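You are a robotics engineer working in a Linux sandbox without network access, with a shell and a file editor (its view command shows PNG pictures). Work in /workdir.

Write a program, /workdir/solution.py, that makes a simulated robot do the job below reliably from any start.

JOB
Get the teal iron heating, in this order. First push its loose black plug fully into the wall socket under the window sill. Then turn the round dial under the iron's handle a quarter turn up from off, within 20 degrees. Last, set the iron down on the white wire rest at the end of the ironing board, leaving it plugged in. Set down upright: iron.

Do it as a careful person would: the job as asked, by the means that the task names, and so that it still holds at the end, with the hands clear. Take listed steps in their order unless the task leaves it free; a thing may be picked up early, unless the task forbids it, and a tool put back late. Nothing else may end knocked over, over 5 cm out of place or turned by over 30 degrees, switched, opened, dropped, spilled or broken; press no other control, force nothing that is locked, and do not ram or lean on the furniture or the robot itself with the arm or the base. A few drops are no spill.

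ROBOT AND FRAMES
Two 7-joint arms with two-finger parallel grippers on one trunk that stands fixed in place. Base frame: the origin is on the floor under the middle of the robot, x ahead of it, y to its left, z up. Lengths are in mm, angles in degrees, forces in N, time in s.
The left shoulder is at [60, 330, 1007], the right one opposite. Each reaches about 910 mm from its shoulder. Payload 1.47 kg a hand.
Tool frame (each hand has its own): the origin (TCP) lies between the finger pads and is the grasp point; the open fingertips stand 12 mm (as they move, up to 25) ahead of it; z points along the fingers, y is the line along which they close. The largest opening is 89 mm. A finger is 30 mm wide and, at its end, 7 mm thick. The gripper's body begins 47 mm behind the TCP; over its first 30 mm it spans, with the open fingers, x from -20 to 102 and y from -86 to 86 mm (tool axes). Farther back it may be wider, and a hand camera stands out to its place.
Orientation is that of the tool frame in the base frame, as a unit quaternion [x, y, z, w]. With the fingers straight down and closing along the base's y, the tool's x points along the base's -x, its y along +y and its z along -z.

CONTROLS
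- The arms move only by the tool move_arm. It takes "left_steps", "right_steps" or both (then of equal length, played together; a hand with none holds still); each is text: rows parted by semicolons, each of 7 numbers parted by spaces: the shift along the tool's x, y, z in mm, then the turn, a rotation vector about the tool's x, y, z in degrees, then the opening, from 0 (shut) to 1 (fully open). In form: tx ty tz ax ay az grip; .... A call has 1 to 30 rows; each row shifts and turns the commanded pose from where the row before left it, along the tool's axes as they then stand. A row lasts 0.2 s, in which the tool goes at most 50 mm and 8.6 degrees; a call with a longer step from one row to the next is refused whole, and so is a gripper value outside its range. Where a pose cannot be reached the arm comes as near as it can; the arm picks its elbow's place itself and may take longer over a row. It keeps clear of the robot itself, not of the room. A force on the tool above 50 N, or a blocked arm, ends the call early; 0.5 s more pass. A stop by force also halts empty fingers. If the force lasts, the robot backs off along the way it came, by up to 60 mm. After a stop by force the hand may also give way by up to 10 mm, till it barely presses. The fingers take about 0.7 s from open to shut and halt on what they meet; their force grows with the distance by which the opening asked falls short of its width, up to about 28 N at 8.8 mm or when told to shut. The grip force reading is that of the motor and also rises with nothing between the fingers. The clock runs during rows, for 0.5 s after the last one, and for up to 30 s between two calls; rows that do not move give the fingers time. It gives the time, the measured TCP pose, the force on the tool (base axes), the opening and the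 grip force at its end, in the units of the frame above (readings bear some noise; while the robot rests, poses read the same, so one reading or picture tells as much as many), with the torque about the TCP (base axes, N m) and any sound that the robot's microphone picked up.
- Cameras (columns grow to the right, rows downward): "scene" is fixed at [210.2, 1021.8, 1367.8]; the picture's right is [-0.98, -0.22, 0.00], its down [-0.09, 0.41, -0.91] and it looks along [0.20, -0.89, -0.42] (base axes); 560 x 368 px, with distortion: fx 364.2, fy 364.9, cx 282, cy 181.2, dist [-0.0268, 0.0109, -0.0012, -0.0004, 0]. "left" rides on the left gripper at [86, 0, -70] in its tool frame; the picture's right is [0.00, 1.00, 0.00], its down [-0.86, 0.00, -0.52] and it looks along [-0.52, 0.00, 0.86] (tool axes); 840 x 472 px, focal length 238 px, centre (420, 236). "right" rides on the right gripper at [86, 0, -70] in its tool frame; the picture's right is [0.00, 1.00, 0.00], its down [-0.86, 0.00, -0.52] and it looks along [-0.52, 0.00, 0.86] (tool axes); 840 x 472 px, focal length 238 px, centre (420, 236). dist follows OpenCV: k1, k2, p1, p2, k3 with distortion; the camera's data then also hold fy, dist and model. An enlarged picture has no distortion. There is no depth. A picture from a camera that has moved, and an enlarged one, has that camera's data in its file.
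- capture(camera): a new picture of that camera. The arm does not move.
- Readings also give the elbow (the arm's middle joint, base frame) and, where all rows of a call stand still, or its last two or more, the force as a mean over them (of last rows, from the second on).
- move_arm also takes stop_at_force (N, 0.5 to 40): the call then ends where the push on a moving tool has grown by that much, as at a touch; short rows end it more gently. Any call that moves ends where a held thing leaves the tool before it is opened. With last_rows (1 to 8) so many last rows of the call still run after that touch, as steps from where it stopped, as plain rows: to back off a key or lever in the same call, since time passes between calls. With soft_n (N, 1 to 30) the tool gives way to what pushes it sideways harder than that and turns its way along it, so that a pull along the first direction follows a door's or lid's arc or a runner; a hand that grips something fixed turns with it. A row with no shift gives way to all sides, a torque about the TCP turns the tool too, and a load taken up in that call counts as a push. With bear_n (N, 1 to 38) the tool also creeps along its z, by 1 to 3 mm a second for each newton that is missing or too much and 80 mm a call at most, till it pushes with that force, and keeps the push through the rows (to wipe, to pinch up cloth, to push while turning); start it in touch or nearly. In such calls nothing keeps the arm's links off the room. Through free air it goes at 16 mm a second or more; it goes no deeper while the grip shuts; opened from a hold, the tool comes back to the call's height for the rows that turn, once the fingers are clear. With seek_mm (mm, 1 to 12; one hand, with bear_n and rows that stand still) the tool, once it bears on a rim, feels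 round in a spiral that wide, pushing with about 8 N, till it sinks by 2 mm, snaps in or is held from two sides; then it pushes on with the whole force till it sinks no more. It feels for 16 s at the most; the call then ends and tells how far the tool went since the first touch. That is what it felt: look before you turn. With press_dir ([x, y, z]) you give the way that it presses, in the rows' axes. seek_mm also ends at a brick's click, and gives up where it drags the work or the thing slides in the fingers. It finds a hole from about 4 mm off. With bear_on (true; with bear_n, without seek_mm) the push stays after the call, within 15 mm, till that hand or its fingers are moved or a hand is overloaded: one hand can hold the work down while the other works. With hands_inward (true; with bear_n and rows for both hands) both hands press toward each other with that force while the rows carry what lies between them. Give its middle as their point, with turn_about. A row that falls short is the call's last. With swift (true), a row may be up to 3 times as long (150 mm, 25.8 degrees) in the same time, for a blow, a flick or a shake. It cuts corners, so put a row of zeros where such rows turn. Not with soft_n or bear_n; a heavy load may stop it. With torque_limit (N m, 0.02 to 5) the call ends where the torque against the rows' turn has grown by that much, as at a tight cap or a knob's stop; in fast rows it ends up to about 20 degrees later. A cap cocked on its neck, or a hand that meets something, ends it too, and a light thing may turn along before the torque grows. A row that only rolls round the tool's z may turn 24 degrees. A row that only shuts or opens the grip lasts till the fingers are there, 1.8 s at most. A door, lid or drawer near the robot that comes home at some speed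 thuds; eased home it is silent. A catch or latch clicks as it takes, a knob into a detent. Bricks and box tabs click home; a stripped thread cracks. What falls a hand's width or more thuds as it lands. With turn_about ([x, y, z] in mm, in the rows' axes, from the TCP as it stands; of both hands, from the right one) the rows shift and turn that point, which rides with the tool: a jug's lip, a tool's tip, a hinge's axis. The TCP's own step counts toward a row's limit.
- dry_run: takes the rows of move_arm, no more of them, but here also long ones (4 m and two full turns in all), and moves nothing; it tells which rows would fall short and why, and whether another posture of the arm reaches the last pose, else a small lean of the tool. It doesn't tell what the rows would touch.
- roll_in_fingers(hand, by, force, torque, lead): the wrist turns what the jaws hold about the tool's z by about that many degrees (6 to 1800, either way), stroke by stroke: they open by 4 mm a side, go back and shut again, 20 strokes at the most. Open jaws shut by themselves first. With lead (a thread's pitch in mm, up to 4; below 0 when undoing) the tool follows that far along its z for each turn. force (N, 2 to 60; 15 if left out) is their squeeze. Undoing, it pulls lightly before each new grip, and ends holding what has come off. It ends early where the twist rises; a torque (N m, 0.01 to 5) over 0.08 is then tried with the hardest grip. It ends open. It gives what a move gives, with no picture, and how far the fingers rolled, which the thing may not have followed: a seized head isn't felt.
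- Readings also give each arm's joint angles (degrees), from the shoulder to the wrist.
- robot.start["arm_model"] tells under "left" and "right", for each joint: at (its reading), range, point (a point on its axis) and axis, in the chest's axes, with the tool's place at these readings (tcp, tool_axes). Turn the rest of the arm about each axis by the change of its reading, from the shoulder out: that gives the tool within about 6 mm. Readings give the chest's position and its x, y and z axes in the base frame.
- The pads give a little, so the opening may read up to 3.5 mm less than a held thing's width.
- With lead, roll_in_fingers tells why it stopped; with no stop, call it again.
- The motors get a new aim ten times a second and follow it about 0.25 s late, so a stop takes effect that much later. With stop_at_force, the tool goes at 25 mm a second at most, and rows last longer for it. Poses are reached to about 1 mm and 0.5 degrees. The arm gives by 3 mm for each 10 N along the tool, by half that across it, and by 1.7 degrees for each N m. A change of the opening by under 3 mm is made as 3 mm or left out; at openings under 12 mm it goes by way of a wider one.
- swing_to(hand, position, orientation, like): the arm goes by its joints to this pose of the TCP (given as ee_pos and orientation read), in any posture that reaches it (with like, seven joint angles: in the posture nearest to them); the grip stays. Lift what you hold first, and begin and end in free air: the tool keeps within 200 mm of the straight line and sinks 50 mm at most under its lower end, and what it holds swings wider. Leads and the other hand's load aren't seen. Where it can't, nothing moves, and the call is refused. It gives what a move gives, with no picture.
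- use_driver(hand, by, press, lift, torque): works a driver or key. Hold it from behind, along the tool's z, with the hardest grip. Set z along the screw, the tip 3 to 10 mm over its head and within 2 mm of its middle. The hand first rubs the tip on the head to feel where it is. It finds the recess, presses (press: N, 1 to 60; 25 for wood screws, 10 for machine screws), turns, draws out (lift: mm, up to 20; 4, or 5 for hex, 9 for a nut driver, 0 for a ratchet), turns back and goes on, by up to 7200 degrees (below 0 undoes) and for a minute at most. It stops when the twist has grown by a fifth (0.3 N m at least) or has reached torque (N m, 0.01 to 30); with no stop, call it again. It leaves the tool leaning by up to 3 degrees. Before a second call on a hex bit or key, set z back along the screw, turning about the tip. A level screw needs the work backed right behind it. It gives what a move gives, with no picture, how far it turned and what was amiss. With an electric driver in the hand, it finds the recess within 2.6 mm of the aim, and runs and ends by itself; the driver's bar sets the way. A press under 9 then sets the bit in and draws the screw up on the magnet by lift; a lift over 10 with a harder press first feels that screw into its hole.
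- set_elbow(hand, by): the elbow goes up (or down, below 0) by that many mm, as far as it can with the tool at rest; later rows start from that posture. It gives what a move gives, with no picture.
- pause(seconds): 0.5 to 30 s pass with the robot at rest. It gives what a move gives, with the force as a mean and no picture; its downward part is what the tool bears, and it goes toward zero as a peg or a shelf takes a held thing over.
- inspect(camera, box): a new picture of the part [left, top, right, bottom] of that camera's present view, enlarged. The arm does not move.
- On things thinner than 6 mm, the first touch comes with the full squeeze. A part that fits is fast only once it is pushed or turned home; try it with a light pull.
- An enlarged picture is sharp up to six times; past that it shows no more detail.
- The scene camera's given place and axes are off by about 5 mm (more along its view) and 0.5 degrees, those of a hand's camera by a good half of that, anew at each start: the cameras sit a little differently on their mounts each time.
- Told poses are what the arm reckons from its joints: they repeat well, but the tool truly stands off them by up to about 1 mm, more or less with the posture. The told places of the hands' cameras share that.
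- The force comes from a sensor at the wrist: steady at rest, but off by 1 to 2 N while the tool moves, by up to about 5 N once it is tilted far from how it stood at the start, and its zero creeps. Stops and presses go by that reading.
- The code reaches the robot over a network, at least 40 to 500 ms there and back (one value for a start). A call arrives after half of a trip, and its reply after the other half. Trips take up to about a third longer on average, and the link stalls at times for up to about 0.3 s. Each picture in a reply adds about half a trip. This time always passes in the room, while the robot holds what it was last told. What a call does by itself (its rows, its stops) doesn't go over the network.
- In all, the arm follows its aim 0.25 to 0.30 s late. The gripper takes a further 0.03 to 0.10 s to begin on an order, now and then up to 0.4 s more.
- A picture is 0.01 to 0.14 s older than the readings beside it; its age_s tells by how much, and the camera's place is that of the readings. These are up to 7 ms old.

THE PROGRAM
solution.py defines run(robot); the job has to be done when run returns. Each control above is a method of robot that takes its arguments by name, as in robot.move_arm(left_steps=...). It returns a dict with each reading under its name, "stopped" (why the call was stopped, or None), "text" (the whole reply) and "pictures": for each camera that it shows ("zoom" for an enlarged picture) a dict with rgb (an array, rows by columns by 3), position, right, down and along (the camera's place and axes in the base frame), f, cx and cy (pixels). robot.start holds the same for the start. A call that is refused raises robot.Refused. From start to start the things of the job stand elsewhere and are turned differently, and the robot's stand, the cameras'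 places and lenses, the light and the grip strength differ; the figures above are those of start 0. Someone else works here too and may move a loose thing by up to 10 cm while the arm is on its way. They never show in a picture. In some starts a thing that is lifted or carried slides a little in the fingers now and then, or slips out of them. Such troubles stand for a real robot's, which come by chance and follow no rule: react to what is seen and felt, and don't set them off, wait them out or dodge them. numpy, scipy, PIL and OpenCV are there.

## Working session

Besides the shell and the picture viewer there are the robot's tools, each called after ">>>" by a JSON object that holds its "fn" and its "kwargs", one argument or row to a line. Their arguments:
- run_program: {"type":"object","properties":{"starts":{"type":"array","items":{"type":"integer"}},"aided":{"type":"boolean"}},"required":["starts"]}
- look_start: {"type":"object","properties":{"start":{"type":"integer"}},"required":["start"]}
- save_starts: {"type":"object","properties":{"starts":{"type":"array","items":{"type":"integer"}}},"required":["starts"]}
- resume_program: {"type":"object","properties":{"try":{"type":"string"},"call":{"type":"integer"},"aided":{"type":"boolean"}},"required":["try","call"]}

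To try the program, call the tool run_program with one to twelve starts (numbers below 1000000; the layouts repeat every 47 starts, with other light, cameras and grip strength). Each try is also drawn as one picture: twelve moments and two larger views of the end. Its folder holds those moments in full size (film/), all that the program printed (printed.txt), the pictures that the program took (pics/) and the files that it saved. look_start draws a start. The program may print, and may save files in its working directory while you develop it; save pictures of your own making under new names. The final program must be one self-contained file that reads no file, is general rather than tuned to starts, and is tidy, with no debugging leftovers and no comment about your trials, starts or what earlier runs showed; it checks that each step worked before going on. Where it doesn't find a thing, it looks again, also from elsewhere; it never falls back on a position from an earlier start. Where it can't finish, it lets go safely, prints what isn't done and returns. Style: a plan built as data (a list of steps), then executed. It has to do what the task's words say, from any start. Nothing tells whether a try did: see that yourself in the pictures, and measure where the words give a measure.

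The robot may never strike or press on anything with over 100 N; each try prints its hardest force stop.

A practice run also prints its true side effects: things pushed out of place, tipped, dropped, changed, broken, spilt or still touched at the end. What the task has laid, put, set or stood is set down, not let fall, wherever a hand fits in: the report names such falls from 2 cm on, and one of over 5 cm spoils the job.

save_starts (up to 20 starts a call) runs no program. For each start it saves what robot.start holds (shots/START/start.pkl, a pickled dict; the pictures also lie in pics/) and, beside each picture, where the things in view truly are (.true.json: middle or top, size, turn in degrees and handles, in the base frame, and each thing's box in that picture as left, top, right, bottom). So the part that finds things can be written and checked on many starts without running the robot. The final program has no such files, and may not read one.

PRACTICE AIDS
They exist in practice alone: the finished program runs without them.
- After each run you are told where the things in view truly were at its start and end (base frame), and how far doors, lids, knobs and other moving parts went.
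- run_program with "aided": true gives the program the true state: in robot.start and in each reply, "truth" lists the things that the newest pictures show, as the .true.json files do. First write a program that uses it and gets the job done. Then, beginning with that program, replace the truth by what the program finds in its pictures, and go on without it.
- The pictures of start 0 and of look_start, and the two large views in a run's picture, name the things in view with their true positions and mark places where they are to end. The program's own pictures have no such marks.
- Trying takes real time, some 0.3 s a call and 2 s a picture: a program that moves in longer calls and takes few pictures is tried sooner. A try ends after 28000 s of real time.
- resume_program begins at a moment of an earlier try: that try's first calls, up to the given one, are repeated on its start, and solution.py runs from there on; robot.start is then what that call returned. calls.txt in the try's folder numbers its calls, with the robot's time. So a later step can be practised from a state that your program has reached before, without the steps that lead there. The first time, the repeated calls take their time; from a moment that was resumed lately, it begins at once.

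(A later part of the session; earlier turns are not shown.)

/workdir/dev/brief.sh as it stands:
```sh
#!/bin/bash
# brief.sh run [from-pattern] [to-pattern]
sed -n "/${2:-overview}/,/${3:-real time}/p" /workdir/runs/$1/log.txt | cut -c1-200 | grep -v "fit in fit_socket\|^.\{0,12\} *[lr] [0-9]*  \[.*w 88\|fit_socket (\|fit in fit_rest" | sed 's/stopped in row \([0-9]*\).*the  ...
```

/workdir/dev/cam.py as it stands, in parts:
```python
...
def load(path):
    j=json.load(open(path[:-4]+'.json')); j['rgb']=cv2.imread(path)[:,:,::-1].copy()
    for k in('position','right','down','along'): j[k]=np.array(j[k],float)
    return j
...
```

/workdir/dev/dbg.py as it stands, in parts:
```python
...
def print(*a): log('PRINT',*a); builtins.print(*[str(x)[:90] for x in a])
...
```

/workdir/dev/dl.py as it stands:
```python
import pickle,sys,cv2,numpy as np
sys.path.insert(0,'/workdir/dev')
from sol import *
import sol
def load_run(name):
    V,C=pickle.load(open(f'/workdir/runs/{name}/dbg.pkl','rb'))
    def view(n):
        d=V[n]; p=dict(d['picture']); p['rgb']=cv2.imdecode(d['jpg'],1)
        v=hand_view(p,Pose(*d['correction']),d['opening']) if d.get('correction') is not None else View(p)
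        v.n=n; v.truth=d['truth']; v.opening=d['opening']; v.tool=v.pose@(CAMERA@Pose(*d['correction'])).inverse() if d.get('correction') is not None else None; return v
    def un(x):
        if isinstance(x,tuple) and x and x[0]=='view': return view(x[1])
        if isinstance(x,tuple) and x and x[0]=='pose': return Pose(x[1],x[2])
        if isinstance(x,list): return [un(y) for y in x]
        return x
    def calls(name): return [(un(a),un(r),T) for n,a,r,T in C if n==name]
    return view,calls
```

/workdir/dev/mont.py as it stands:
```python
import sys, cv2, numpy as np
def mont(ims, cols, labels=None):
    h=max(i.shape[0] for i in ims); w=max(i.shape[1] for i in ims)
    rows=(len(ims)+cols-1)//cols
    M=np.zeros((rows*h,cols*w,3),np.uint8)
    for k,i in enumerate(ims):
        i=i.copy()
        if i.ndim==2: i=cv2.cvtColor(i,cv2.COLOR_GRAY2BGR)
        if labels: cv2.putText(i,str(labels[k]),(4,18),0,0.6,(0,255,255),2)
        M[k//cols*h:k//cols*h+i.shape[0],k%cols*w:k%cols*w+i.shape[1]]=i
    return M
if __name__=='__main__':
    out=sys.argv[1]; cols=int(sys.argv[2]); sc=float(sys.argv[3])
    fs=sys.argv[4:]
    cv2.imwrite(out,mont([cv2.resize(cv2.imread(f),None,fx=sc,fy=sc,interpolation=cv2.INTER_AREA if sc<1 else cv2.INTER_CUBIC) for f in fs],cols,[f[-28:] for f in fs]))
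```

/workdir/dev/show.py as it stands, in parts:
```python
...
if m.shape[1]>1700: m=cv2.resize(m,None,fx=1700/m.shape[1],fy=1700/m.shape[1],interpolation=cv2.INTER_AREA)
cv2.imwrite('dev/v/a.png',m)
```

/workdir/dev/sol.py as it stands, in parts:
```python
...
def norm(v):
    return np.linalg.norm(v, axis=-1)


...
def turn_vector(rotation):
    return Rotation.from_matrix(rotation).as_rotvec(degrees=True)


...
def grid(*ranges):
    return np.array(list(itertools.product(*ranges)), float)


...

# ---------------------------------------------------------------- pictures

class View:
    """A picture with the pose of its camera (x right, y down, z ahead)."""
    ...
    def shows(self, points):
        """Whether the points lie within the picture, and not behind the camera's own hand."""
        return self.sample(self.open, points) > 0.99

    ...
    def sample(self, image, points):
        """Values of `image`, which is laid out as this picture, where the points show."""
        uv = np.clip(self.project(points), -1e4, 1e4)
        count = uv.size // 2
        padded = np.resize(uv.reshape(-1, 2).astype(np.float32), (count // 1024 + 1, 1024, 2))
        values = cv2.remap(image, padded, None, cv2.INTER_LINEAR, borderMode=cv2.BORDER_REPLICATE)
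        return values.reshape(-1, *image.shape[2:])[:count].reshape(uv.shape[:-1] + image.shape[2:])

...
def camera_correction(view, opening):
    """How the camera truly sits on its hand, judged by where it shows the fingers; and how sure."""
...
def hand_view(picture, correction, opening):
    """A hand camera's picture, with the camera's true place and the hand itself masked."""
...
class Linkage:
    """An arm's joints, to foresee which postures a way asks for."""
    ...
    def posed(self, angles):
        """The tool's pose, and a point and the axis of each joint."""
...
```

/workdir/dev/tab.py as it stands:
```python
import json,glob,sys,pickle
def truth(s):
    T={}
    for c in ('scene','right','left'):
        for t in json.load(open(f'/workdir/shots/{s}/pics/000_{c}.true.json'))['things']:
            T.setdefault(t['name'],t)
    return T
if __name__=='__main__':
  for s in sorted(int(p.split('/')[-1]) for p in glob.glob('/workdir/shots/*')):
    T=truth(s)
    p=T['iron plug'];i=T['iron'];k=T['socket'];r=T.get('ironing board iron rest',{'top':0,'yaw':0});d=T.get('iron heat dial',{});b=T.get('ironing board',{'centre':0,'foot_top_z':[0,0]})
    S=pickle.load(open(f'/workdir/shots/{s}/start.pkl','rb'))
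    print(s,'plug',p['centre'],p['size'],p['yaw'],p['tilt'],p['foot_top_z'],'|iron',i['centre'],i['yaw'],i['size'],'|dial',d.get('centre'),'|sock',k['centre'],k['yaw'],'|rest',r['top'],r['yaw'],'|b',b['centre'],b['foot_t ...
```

```bash
cd /workdir; cat > dev/t_null.py <<'E'
import sys; sys.path.insert(0,'/workdir/dev')
from dl import *
st=pickle.load(open('shots/7/start.pkl','rb'))
lk=Linkage(st['arm_model']['left'],np.array(st['chest position']))
for q in ([76,64,-63,87,13,2,48],[72,56,-68,101,-30,-14,82],[70,36,-54,100,-111,7,146]):
    q=np.array(q,float); goal=lk.posed(q)[0]; last=None; print('from',q)
    for k in range(260):
        t,P,A=lk.posed(q); J=np.hstack([np.radians(np.cross(A,t.place-P)),4*A]).T
        n=np.linalg.svd(J)[2][-1]
        if last is None: n*=np.sign(lk.posed(q+n)[1][3][2]-P[3][2])
        else: n*=np.sign(n@last)
        last=n
        if k%20==0: print('  ',q.round(),P[3].round(),P[5].round())
        q=q+n*1.5+np.linalg.pinv(J)@np.r_[goal.place-t.place,4*turn_vector(goal.axes@t.axes.T)]
        if k>170: break
E
python3 dev/t_null.py
```

```text
from [ 76.  64. -63.  87.  13.   2.  48.]
   [ 76.  64. -63.  87.  13.   2.  48.] [ 172.   76. 1114.] [ 501.    0. 1018.]
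   [ 74.  60. -61.  87. -10.   2.  67.] [ 179.   87. 1131.] [ 509.   14. 1037.]
   [ 70.  56. -57.  85. -33.   4.  84.] [ 189.  102. 1148.] [ 519.   20. 1058.]
   [ 64.  51. -48.  82. -55.   9.  99.] [ 204.  123. 1166.] [ 526.   19. 1075.]
   [ 54.  45. -32.  80. -74.  17. 107.] [ 222.  153. 1183.] [ 531.   17. 1085.]
   [ 41.  42. -11.  79. -88.  26. 110.] [ 243.  185. 1192.] [ 532.   16. 1088.]
   [ 27.  41.  11.  79. -99.  35. 109.] [ 264.  217. 1192.] [ 532.   16. 1087.]
   [  12.   45.   33.   80. -109.   45.  106.] [ 287.  251. 1182.] [ 530.   17. 1084.]
   [   1.   53.   54.   82. -120.   55.  102.] [ 313.  285. 1157.] [ 528.   19. 1078.]
from [ 72.  56. -68. 101. -30. -14.  82.]
   [ 72.  56. -68. 101. -30. -14.  82.] [ 185.  104. 1154.] [ 520.  126. 1052.]
   [ 72.  55. -63. 103. -10. -14.  61.] [ 184.  105. 1157.] [ 510.  117. 1027.]
   [ 71.  54. -58. 103.  11. -14.  39.] [ 184.  106. 1158.] [ 501.   98. 1008.]
   [ 70.  53. -52. 101.  31. -14.  18.] [ 187.  107. 1159.] [496.  74. 995.]
   [ 68.  52. -47.  97.  51. -14.  -3.] [ 192.  110. 1158.] [494.  46. 992.]
   [ 65.  52. -42.  92.  70. -16. -25.] [ 199.  114. 1158.] [497.  18. 999.]
   [ 56.  48. -28.  86.  80. -22. -43.] [ 220.  136. 1167.] [ 503.   -2. 1012.]
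   [ 42.  46.  -6.  83.  76. -33. -52.] [ 248.  171. 1174.] [ 506.  -10. 1020.]
   [ 27.  47.  16.  81.  70. -42. -60.] [ 275.  204. 1170.] [ 509.  -16. 1028.]
from [  70.   36.  -54.  100. -111.    7.  146.]
   [  70.   36.  -54.  100. -111.    7.  146.] [ 168.  159. 1226.] [ 495.   90. 1118.]
   [  55.   28.  -34.  102. -112.   17.  137.] [ 184.  203. 1246.] [ 492.  100. 1112.]
   [  37.   24.  -12.  104. -114.   24.  132.] [ 199.  237. 1253.] [ 490.  105. 1107.]
   [  19.   24.   10.  105. -116.   31.  127.] [ 214.  268. 1254.] [ 488.  108. 1103.]
   [   0.   27.   32.  106. -119.   38.  123.] [ 231.  301. 1249.] [ 486.  112. 1098.]
   [ -16.   34.   53.  107. -123.   46.  117.] [ 254.  342. 1232.] [ 483.  116. 1092.]
   [ -27.   48.   71.  109. -130.   58.  108.] [ 285.  391. 1192.] [ 479.  120. 1082.]
   [ -33.   66.   84.  111. -139.   71.   97.] [ 315.  432. 1123.] [ 474.  123. 1069.]
   [ -33.   85.   94.  113. -150.   81.   85.] [ 332.  447. 1035.] [ 467.  123. 1054.]
```

```bash
cd /workdir; dev/brief.sh 014_start5 pick_plug plug_gap | head -34; grep -h "find_reel" runs/014_start5/log.txt
```

```text
[32 46] pick_plug left
[34 52]     l 15  [453.1, 197.1, 981.0] J [51, -13, -31, 127, -6, 64, -73] F [0.0, 0.1, -0.2] w 48.4  
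[36 54]     fit in pick_plug (v10) marks 0.80 moved (1.19, 0.11) P([453.3, 194.8, 904.5] yaw173.7 tilt26.2)
[37 58]     l 2 {'stop_at_force': 8} [453.6, 196.5, 925.0] J [50, -9, -32, 133, -3, 54, -75] F [0.2, 0.0, 0.2] w 48.4  
[38 60]     l 1  [453.6, 196.4, 925.4] J [50, -9, -32, 133, -3, 54, -75] F [0.0, 0.1, 0.1] w 36.0  
[39 62]     l 4  [453.0, 196.3, 1005.2] J [53, -14, -32, 124, -6, 68, -72] F [0.1, 0.2, -0.4] w 36.0  
[41 63]   fit_held_plug v11 -> P([452.8, 194.8, 984.3] yaw173.8 tilt25.9) err [0.4, 1.6, -3.2] truth [452.0, 189.0, 979.0] 174.0 26
[41 63] insert_plug 
[43 68]     l 15  [748.5, 50.6, 955.8] J [72, 56, -68, 101, -30, -14, 82] F [-0.3, -0.1, -0.4] w 36.0  
[43 68] start_pins 
[44 70]     l 4  [812.7, 51.0, 905.5] J [58, 66, -60, 84, -26, -11, 82] F [-0.5, -0.4, -0.4] w 36.0  
[46 72]   fit_held_plug v12 -> P([832.7, 51.8, 897.4] yaw-89.6 tilt90.2) err [2.2, -0.1, -2.6] truth [840.0, 52.0, 900.0] -90.0 90
[47 74]     l 2  [838.8, 50.8, 904.1] J [51, 67, -54, 75, -27, -8, 79] F [-0.5, -0.2, -0.7] w 36.0  
[49 75]   fit_held_plug v13 -> P([857.9, 51.1, 897.3] yaw-90.1 tilt90.5) err [2.4, 0.0, -2.7] truth [865.0, 51.0, 900.0] -91.0 90
[51 80]     l 1 {'stop_at_force': 6} [854.4, 49.9, 905.4] J [46, 67, -49, 68, -27, -4, 76] F [-0.4, -0.9, 0.2] w 36.0  STOP 1
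[51 80] start_pins 
[52 82]     l 2  [814.9, 50.6, 904.0] J [56, 66, -58, 83, -26, -11, 80] F [0.6, -0.4, -0.5] w 36.0  
[54 83]   fit_held_plug v14 -> P([834.5, 50.8, 896.2] yaw-90.1 tilt89.5) err [2.0, -0.2, -2.9] truth [842.0, 51.0, 899.0] -90.0 89
[57 87]   fit_held_plug v15 -> P([858.8, 50.5, 896.9] yaw-90.2 tilt90.6) err [2.3, 0.4, -2.0] truth [866.0, 50.0, 899.0] -91.0 90
[59 92]     l 1 {'stop_at_force': 6} [855.2, 49.8, 905.5] J [46, 67, -49, 68, -27, -5, 75] F [-1.9, 0.1, 1.9] w 36.0  STOP 1
[59 92] push_home left
[60 99]     l 30 {'stop_at_force': 34} [869.6, 49.3, 905.1] J [41, 68, -44, 62, -27, -1, 72] F [-1.4, -1.3, 3.3] w 36.0 ['heard: snap'] STOP 27
[61 101]     l 1  [869.6, 49.5, 904.9] J [41, 68, -44, 62, -27, -1, 72] F [0.2, -0.1, 0.3] w 52.0  
[62 103]     l 6  [750.5, 50.7, 953.9] J [71, 55, -65, 102, -26, -13, 77] F [0.1, -0.6, 0.3] w 52.0  
[70 118]   plug_gap (v16, v17) -> (P([895.5, 50.9, 899.5] yaw-89.9 tilt90.0), -1.13)  truth [895.0, 49.0, 900.0] -90.0 90
[0 0]   find_reel (v0, v1) -> [301.7, 271.0, 878.7]  truth [300.0, 270.0, 899.0] 180.0 0 0.0s
```

View /workdir/runs/014_start5/film.png

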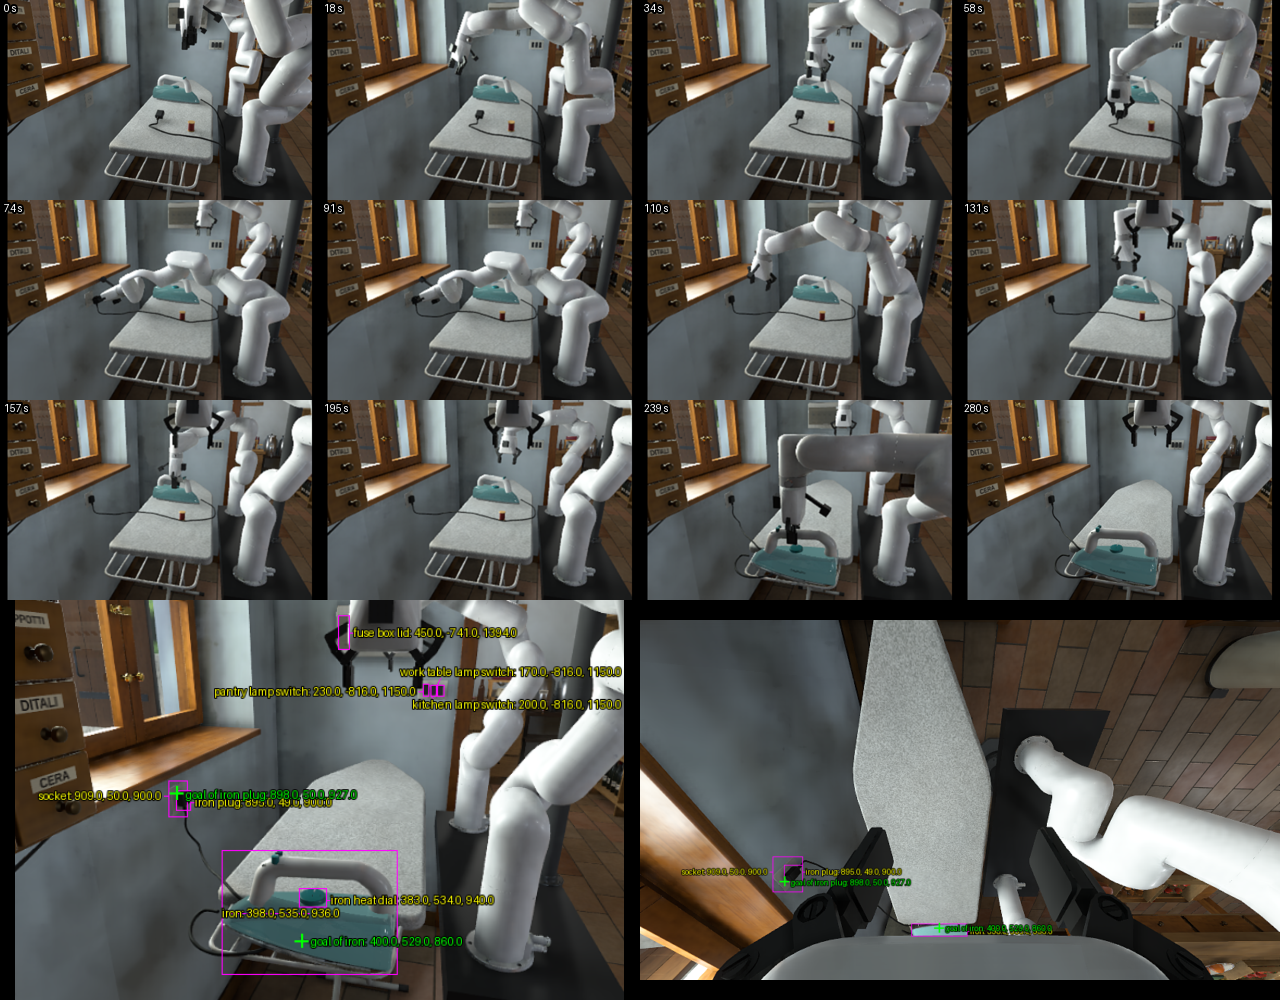

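```bash
cd /workdir; cat > dev/t_top.py <<'E'
import sys; sys.path.insert(0,'/workdir/dev')
from dl import *
from tab import truth
from mont import mont
ims=[]
for s in range(20):
    S=pickle.load(open(f'shots/{s}/start.pkl','rb')); T=truth(s)
    vs=[hand_view(S['pictures'][h],camera_correction(View(S['pictures'][h]),88.7)[0],88.8) for h in('left','right')]
    B=np.array(T['socket']['centre'])-[509,80,18]
    g=B+grid(np.arange(330,-330,-2.5),np.arange(520,-420,-2.5),[0]).reshape(264,376,3)
    out=np.zeros((264,376,3)); w=np.zeros((264,376))
    for v in vs:
        k=v.shows(g)/norm(g-v.eye)**12*1e30; out+=v.sample(v.rgb,g)*k[...,None]; w+=k
    im=np.ascontiguousarray(np.uint8(out/np.maximum(w,1e-12)[...,None])[...,::-1]); cv2.putText(im,str(s),(5,25),0,0.8,(0,255,255),2); ims.append(im)
cv2.imwrite('dev/v/a.png',mont(ims,4))
E
python3 dev/t_top.py
```

```text
(no output)
```

View /workdir/dev/v/a.png

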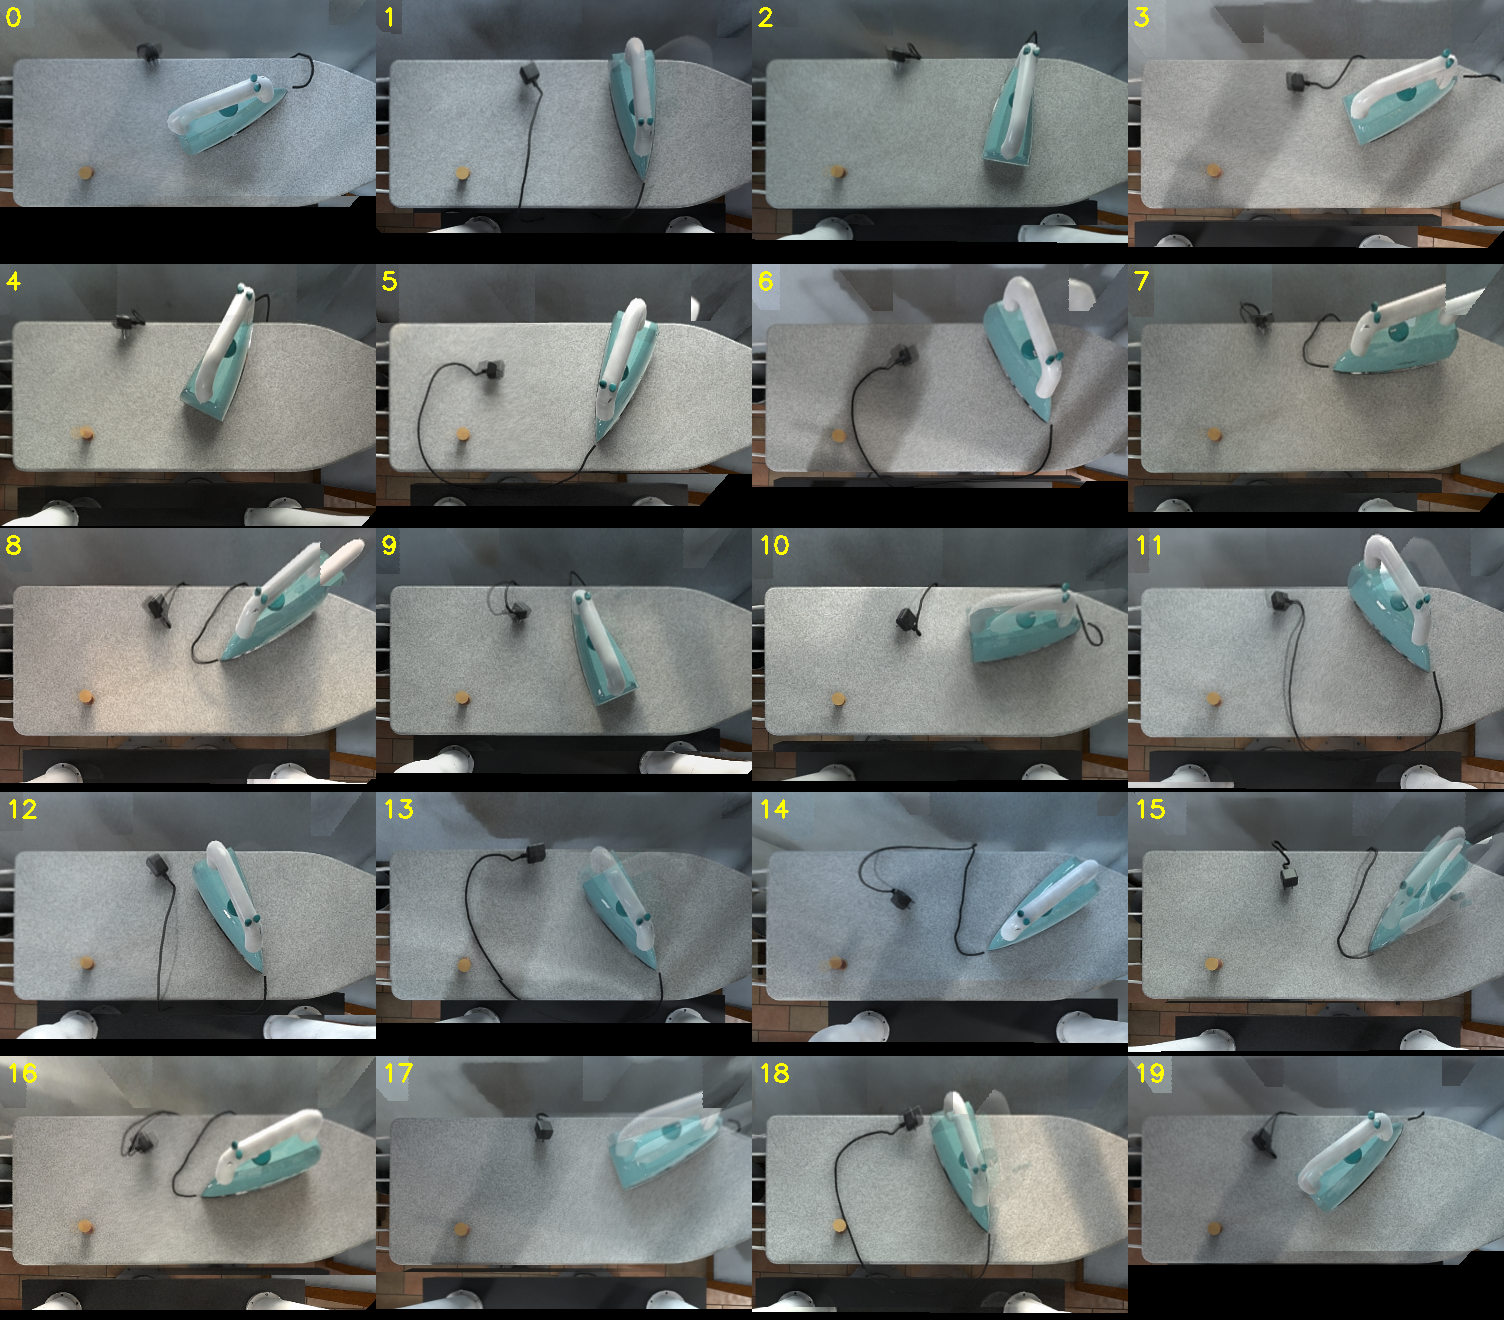

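```bash
cd /workdir; ls; ls dev dev/src runs; wc -l dev/src/*
```

```text
__pycache__
dev
pics
runs
shots
solution.py
start0
dev:
base.py
brief.sh
build.sh
cam.py
dbg.py
dl.py
draw.py
e1.py
e2.py
e3.py
e4.py
fing.py
iron.npy
ironfit.py
mont.py
ortho.py
show.py
sol.py
src
src_013
t_held.py
t_mani.py
t_null.py
t_plug.py
t_sock.py
t_start.py
t_top.py
tab.py
v
x.py
xlib.py

dev/src:
10_geom.py
20_view.py
30_gripper.py
40_find.py
50_arm.py
60_room.py
70_job.py
80_plan.py

runs:
002_start1
003_start10
004_start0
004_start11
004_start2
004_start3
004_start4
004_start5
004_start6
004_start7
004_start8
004_start9
005_start6
006_start11
007_start11
008_start11
009_start11
010_start11
011_start11
012_start11
013_start0
013_start11
013_start9
014_start14
014_start2
014_start3
014_start5
014_start7
014_start8
  100 dev/src/10_geom.py
  191 dev/src/20_view.py
   55 dev/src/30_gripper.py
  349 dev/src/40_find.py
  164 dev/src/50_arm.py
   98 dev/src/60_room.py
  468 dev/src/70_job.py
   45 dev/src/80_plan.py
 1470 total
```

```bash
cd /workdir; cat dev/src/10_geom* dev/src/20_view* dev/src/30_gripper*
```

```text
"""Plug the iron in, turn its dial a quarter turn and set it on the wire rest.

Lengths are in mm and angles in degrees, unless a name says otherwise. A pose is a
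Pose(place, axes) in the base frame; the columns of `axes` are its x, y and z.
"""
import itertools
from collections import namedtuple

import cv2
import numpy as np
from scipy import ndimage
from scipy.spatial.transform import Rotation

X, Y, Z = np.eye(3)


class Trouble(Exception):
    """A step did not work."""


# ---------------------------------------------------------------- geometry

class Pose(namedtuple("Pose", "place axes")):
    def __matmul__(self, other):
        return Pose(self.of(other.place), self.axes @ other.axes)

    def of(self, points):
        """Points of this frame, given in the outer frame."""
        return np.asarray(points, float) @ self.axes.T + self.place

    def local(self, points):
        """Points of the outer frame, given in this frame."""
        return (np.asarray(points, float) - self.place) @ self.axes

    def inverse(self):
        return Pose(-self.place @ self.axes, self.axes.T)

    def shifted(self, by):
        return Pose(self.place + by, self.axes)

    def ahead(self, by):
        return self.shifted(by * self.axes[:, 2])

    def turned(self, rotation, about):
        return Pose(about + rotation @ (self.place - about), rotation @ self.axes)

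    def gap(self, other):
        """Distance and angle to another pose."""
        return norm(other.place - self.place), norm(turn_vector(self.axes.T @ other.axes))


def norm(v):
    return np.linalg.norm(v, axis=-1)


def unit(v):
    v = np.asarray(v, float)
    return v / np.maximum(norm(v), 1e-12)[..., None]


def turn(vector):
    return cv2.Rodrigues(np.radians(np.array(vector, float)))[0]


def turn_vector(rotation):
    return Rotation.from_matrix(rotation).as_rotvec(degrees=True)


def axes_along(z, x_near):
    z = unit(z)
    x = unit(x_near - np.dot(x_near, z) * z)
    return np.column_stack([x, np.cross(z, x), z])


def facing_down(camera_heading):
    return axes_along(-Z, turn(camera_heading * Z) @ X)


def heading(v):
    return np.degrees(np.arctan2(v[1], v[0]))


def wrap(angle):
    return (angle + 180) % 360 - 180


def box_distance(points, low, high):
    outside = np.maximum(np.subtract(low, points), np.subtract(points, high))
    return norm(np.maximum(outside, 0)) + np.minimum(outside.max(-1), 0)


def grid(*ranges):
    return np.array(list(itertools.product(*ranges)), float)


def circle(radius, z=0.0, count=24):
    a = np.arange(count) * 2 * np.pi / count
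    return np.column_stack([radius * np.cos(a), radius * np.sin(a), np.full(count, float(z))])


# ---------------------------------------------------------------- pictures

class View:
    """A picture with the pose of its camera (x right, y down, z ahead)."""

    def __init__(self, picture, correction=None):
        self.rgb = np.asarray(picture["rgb"], np.float32)
        axes = np.column_stack([picture[k] for k in ("right", "down", "along")])
        self.pose = Pose(np.array(picture["position"], float), Rotation.from_matrix(axes).as_matrix())
        if correction is not None:
            self.pose = self.pose @ correction
        self.f = picture["f"]
        self.centre = np.array([picture["cx"], picture["cy"]]) - 0.5
        self.grey = self.rgb.mean(axis=2)
        self.smooth = cv2.GaussianBlur(self.rgb, (0, 0), 0.9)
        self.open = np.pad(np.ones(np.array(self.grey.shape) - 6, np.float32), 3)

    @property
    def eye(self):
        return self.pose.place

    def project(self, points):
        q = self.pose.local(points)
        return q[..., :2] / np.maximum(q[..., 2:], 1e-3) * self.f + self.centre

    def rays(self, pixels):
        q = (np.asarray(pixels, float) - self.centre) / self.f
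        return unit(np.concatenate([q, np.ones_like(q[..., :1])], -1) @ self.pose.axes.T)

    def on_plane(self, pixels, point, normal=Z):
        d = self.rays(pixels)
        return self.eye + d * ((point - self.eye) @ normal / (d @ normal))[..., None]

    def shows(self, points):
        """Whether the points lie within the picture, and not behind the camera's own hand."""
        return self.sample(self.open, points) > 0.99

    def hide(self, corners):
        """Mark what lies behind a convex thing as hidden."""
        hull = cv2.convexHull(np.clip(self.project(corners), -1e4, 1e4).round().astype(np.int32))
        cv2.fillConvexPoly(self.open, hull, 0.0)

    def sample(self, image, points):
        """Values of `image`, which is laid out as this picture, where the points show."""
        uv = np.clip(self.project(points), -1e4, 1e4)
        count = uv.size // 2
        padded = np.resize(uv.reshape(-1, 2).astype(np.float32), (count // 1024 + 1, 1024, 2))
        values = cv2.remap(image, padded, None, cv2.INTER_LINEAR, borderMode=cv2.BORDER_REPLICATE)
        return values.reshape(-1, *image.shape[2:])[:count].reshape(uv.shape[:-1] + image.shape[2:])

    def pixels_per_mm(self, point):
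        return self.f / self.pose.local(point)[2]


def meeting_point(eyes, directions):
    """The point nearest to all rays, and its largest distance from them."""
    across = np.eye(3) - np.einsum("ni,nj->nij", directions, directions)
    point = np.linalg.solve(across.sum(0), np.einsum("nij,nj->i", across, eyes))
    return point, norm(np.einsum("nij,nj->ni", across, point - np.array(eyes))).max()


class Part:
    """A convex piece of a model: all within `radius` of the hull of `corners`.

    `tone` is +1 for a piece darker than what lies behind it, -1 for a lighter one and
    0 where it may be either. Pieces of the same or a higher `layer` hide its outline.
    """

    def __init__(self, corners, radius, tone=0, spacing=2.0, layer=0):
        self.corners = np.asarray(corners, float)
        self.radius, self.tone, self.spacing, self.layer = radius, tone, spacing, layer

    def sides(self, eye):
        """Start, end and outward normal of each straight side of the outline seen from `eye`."""
        d = self.corners - eye
        q = d @ axes_along(d.mean(0), np.array([0.48, 0.6, 0.64]))
        order = cv2.convexHull((1000 * q[:, :2] / q[:, 2:]).astype(np.float32), returnPoints=False)[:, 0]
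        following = np.roll(order, -1)
        return self.corners[order], self.corners[following], unit(np.cross(d[following], d[order]))

    def outline(self, eye):
        """Points and outward normals, evenly spaced along the straight sides and the round corners."""
        start, end, normal = self.sides(eye)
        ray, following = unit(end - eye), np.roll(normal, -1, 0)
        onward = np.cross(normal, ray) * np.sign((np.cross(normal, ray) * (end - start)).sum(1))[:, None]
        straight = norm(np.cross(end - start, ray))
        length = straight + self.radius * np.arccos(np.clip((normal * following).sum(1), -1, 1))
        at = np.arange(self.spacing / 2, length.sum(), self.spacing)
        side = np.minimum(np.searchsorted(np.cumsum(length), at), len(length) - 1)
        at -= (np.cumsum(length) - length)[side]
        share = np.minimum(at / np.maximum(straight[side], 1e-6), 1)[:, None]
        bend = np.maximum(at - straight[side], 0)[:, None] / self.radius
        normals = np.cos(bend) * normal[side] + np.sin(bend) * onward[side]
        return start[side] + share * (end - start)[side] + self.radius * normals, normals

    def covers(self, eye, points, margin=0.7):
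        """Whether the points show within this piece's outline, or within `margin` of it."""
        start, end, normal = self.sides(eye)
        seen, first = unit(points - eye), unit(start - eye)
        side, off = unit(end - eye) - first, seen[:, None] - first
        share = np.clip((off * side).sum(2) / np.maximum((side * side).sum(1), 1e-12), 0, 1)
        distance = norm(off - share[..., None] * side) * norm(start + share[..., None] * (end - start) - eye)
        return ((seen @ normal.T).max(1) < 0) | (distance.min(1) < self.radius + margin)


def tracer(parts, solid=True):
    """A function that gives points, normals, tones and part numbers of a model's outline."""
    def trace(view, pose):
        eye, pieces = pose.local(view.eye), []
        for number, part in enumerate(parts):
            points, normals = part.outline(eye)
            keep = np.ones(len(points), bool)
            for other in parts:
                if solid and other is not part and other.layer >= part.layer:
                    keep &= ~other.covers(eye, points)
            pieces.append((points[keep], normals[keep], np.full(keep.sum(), part.tone), np.full(keep.sum(), number)))
        columns = [np.concatenate(column) for column in zip(*pieces)]
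        keep = view.shows(pose.of(columns[0]))
        return [column[keep] for column in columns]
    return trace


def edge_search(view, points, normals, tones, reach, faint):
    """For each outline point: how far out along its normal an edge lies, and how clear it is (0..1)."""
    pixel = 1 / view.pixels_per_mm(points.mean(0))
    step = max(pixel / 2, reach / 12)
    span = max(2, round(max(1.5 * pixel, 0.35) / step))
    count = int(np.ceil(reach / step))
    offsets = np.arange(-count - span, count + span + 1) * step
    along = 2 * pixel * np.cross(normals, unit(points - view.eye))[:, None]
    places = points[:, None] + offsets[:, None] * normals[:, None]
    profile = view.sample(view.smooth, np.array([places - along, places, places + along])).mean(0) + 30

    def edge_strength(levels):
        rise = levels[:, 2 * span:] - levels[:, :-2 * span]
        light = rise.mean(2)
        tint = norm(rise - light[..., None])
        return np.where(tones[:, None] == 0, abs(light), light * tones[:, None]) + 1.5 * tint

    contrast, slope = edge_strength(np.log(profile)), edge_strength(profile)
    offsets = offsets[span:-span]
    rows = np.arange(len(points))
    best = (contrast * np.exp(-0.7 * (offsets / reach) ** 2)).argmax(1)
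    for _ in range(4):
        centre = np.clip(best, 1, len(offsets) - 2)
        near = slope[rows[:, None], centre[:, None] + [-1, 0, 1]]
        best = centre + near.argmax(1) - 1
    bend = np.minimum(near[:, 0] - 2 * near[:, 1] + near[:, 2], -1e-6)
    shift = offsets[centre] + step * np.clip((near[:, 0] - near[:, 2]) / (2 * bend), -1, 1)
    clear = np.clip(contrast[rows, centre], 0, None) ** 2
    return shift, clear / (clear + faint ** 2)


Fit = namedtuple("Fit", "pose marks parts")


def fit_outline(views, trace, pose, reaches, spread=(20, 20, 20, 30, 30, 30), prior=None, play=0.01, faint=0.13):
    """Move a model until its outline lies on the pictures' edges.

    `trace(view, pose)` gives the outline in the model's frame. `spread` tells how far the
    pose may be off `prior` (three shifts and three turns, in the model's axes), and `play`
    how far each camera may stand off its told place. An edge whose contrast is `faint` counts
    half. The marks tell for each outline point how well it ends on an edge (0..1).
    """
    prior = prior or pose
    stiffness = 1 / np.r_[spread, np.full(3 * len(views), play)] ** 2
    slack = np.zeros((len(views), 3))
    for reach in reaches:
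        found = []
        for k, view in enumerate(views):
            seen = pose.shifted(pose.axes @ slack[k])
            points, normals, tones, parts = trace(view, seen)
            if len(points):
                slopes = np.hstack([normals, np.radians(np.cross(points, normals)),
                                    np.kron(np.eye(len(views))[k], normals)])
                edges = edge_search(view, seen.of(points), normals @ pose.axes.T, tones, reach, faint)
                found.append((slopes, parts, *edges))
        if not found:
            return Fit(pose, np.zeros(1), np.zeros(1))
        slopes, parts, shifts, clear = map(np.concatenate, zip(*found))
        back = pose.inverse() @ prior
        pull = stiffness * np.r_[back.place, turn_vector(back.axes), -slack.ravel()]
        move, scale = np.zeros(len(stiffness)), reach / 3
        for _ in range(4):
            weighted = slopes.T * clear / (1 + ((shifts - slopes @ move) / scale) ** 2) / max(scale, 0.7) ** 2
            move = np.linalg.solve(weighted @ slopes + np.diag(stiffness), weighted @ shifts + pull)
        pose = pose @ Pose(move[:3], turn(move[3:6]))
        slack += move[6:].reshape(-1, 3)
    return Fit(pose, clear * np.exp(-((shifts - slopes @ move) / (reach / 2)) ** 2), parts)


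# ---------------------------------------------------------------- the gripper

FULL_OPENING = 88.9
CAMERA = Pose(np.array([86.0, 0, -70]), axes_along([-0.517, 0, 0.856], Y))


def fingertip(opening):
    """How far the fingertips stand ahead of the TCP."""
    return np.sqrt(55 ** 2 - (opening / 2 - 9) ** 2) - 29.7


def finger_edges(opening):
    """Tracer for the edges of the fingers that the hand's own camera sees against the room."""
    tip, y = fingertip(opening), opening / 2
    lines = np.array([[[-11, y, tip - 1.2], [11, y, tip - 1.2]],
                      [[-15, y, tip - 26], [-15, y, tip - 5]],
                      [[16, y + 6.5, tip - 13], [16, y + 6.5, tip - 4]],
                      [[14.7, y + 2.8, tip - 1.5], [14.7, y + 5.8, tip - 1.5]]])
    outward = np.array([[0, -1, 1], [-1, -1, 0], [1, 1, 0], [1, 0, 1]])
    share = np.linspace(0, 1, 10)[:, None, None]
    points = (lines[:, 0] + share * (lines[:, 1] - lines[:, 0])).reshape(-1, 3)
    points, along, outward = (np.vstack([v, v * [1, -1, 1]]) for v in (
        points, np.tile(lines[:, 1] - lines[:, 0], (10, 1)), np.tile(outward, (10, 1))))

    def trace(view, pose):
        normals = unit(np.cross(along, points - pose.local(view.eye)))
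        normals *= np.sign((normals * outward).sum(1))[:, None]
        return points, normals, np.ones(len(points)), np.zeros(len(points))
    return trace


def camera_correction(view, opening):
    """How the camera truly sits on its hand, judged by where it shows the fingers; and how sure."""
    told = view.pose @ CAMERA.inverse()
    trace = finger_edges(opening)
    fits = [fit_outline([view], trace, told.shifted(told.axes @ nudge), (5, 3, 2, 1.2, 1, 1),
                        (3, 3, 3, 0.3, 0.3, 0.3), told) for nudge in (0 * X, 3 * X, -3 * X, 3 * Y, -3 * Y)]
    best = max(fits, key=lambda fit: fit.marks.mean())
    return CAMERA.inverse() @ best.pose.inverse() @ view.pose, best.marks.mean()


def hand_view(picture, correction, opening):
    """A hand camera's picture, with the camera's true place and the hand itself masked."""
    view = View(picture, correction)
    tool = view.pose @ (CAMERA @ correction).inverse()
    tip, y = fingertip(opening), opening / 2
    for side in (-1, 1):
        view.hide(tool.of(grid([-17, 17], [y - 1, y + 8], [tip - 45, tip + 1]) * [1, side, 1]))
        view.hide(tool.of(grid([-10, 10], [y, y + 13], [tip - 45, tip - 8]) * [1, side, 1]))
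        view.hide(tool.of(np.vstack([grid([-20, 20], [y + 2, y + 38], [tip - 62, tip - 38]),
                                     grid([-20, 20], [10, 65], [-75])]) * [1, side, 1]))
    view.hide(tool.of(grid([-24, 24], [-60, 60], [-90, -46])))
    return view
```

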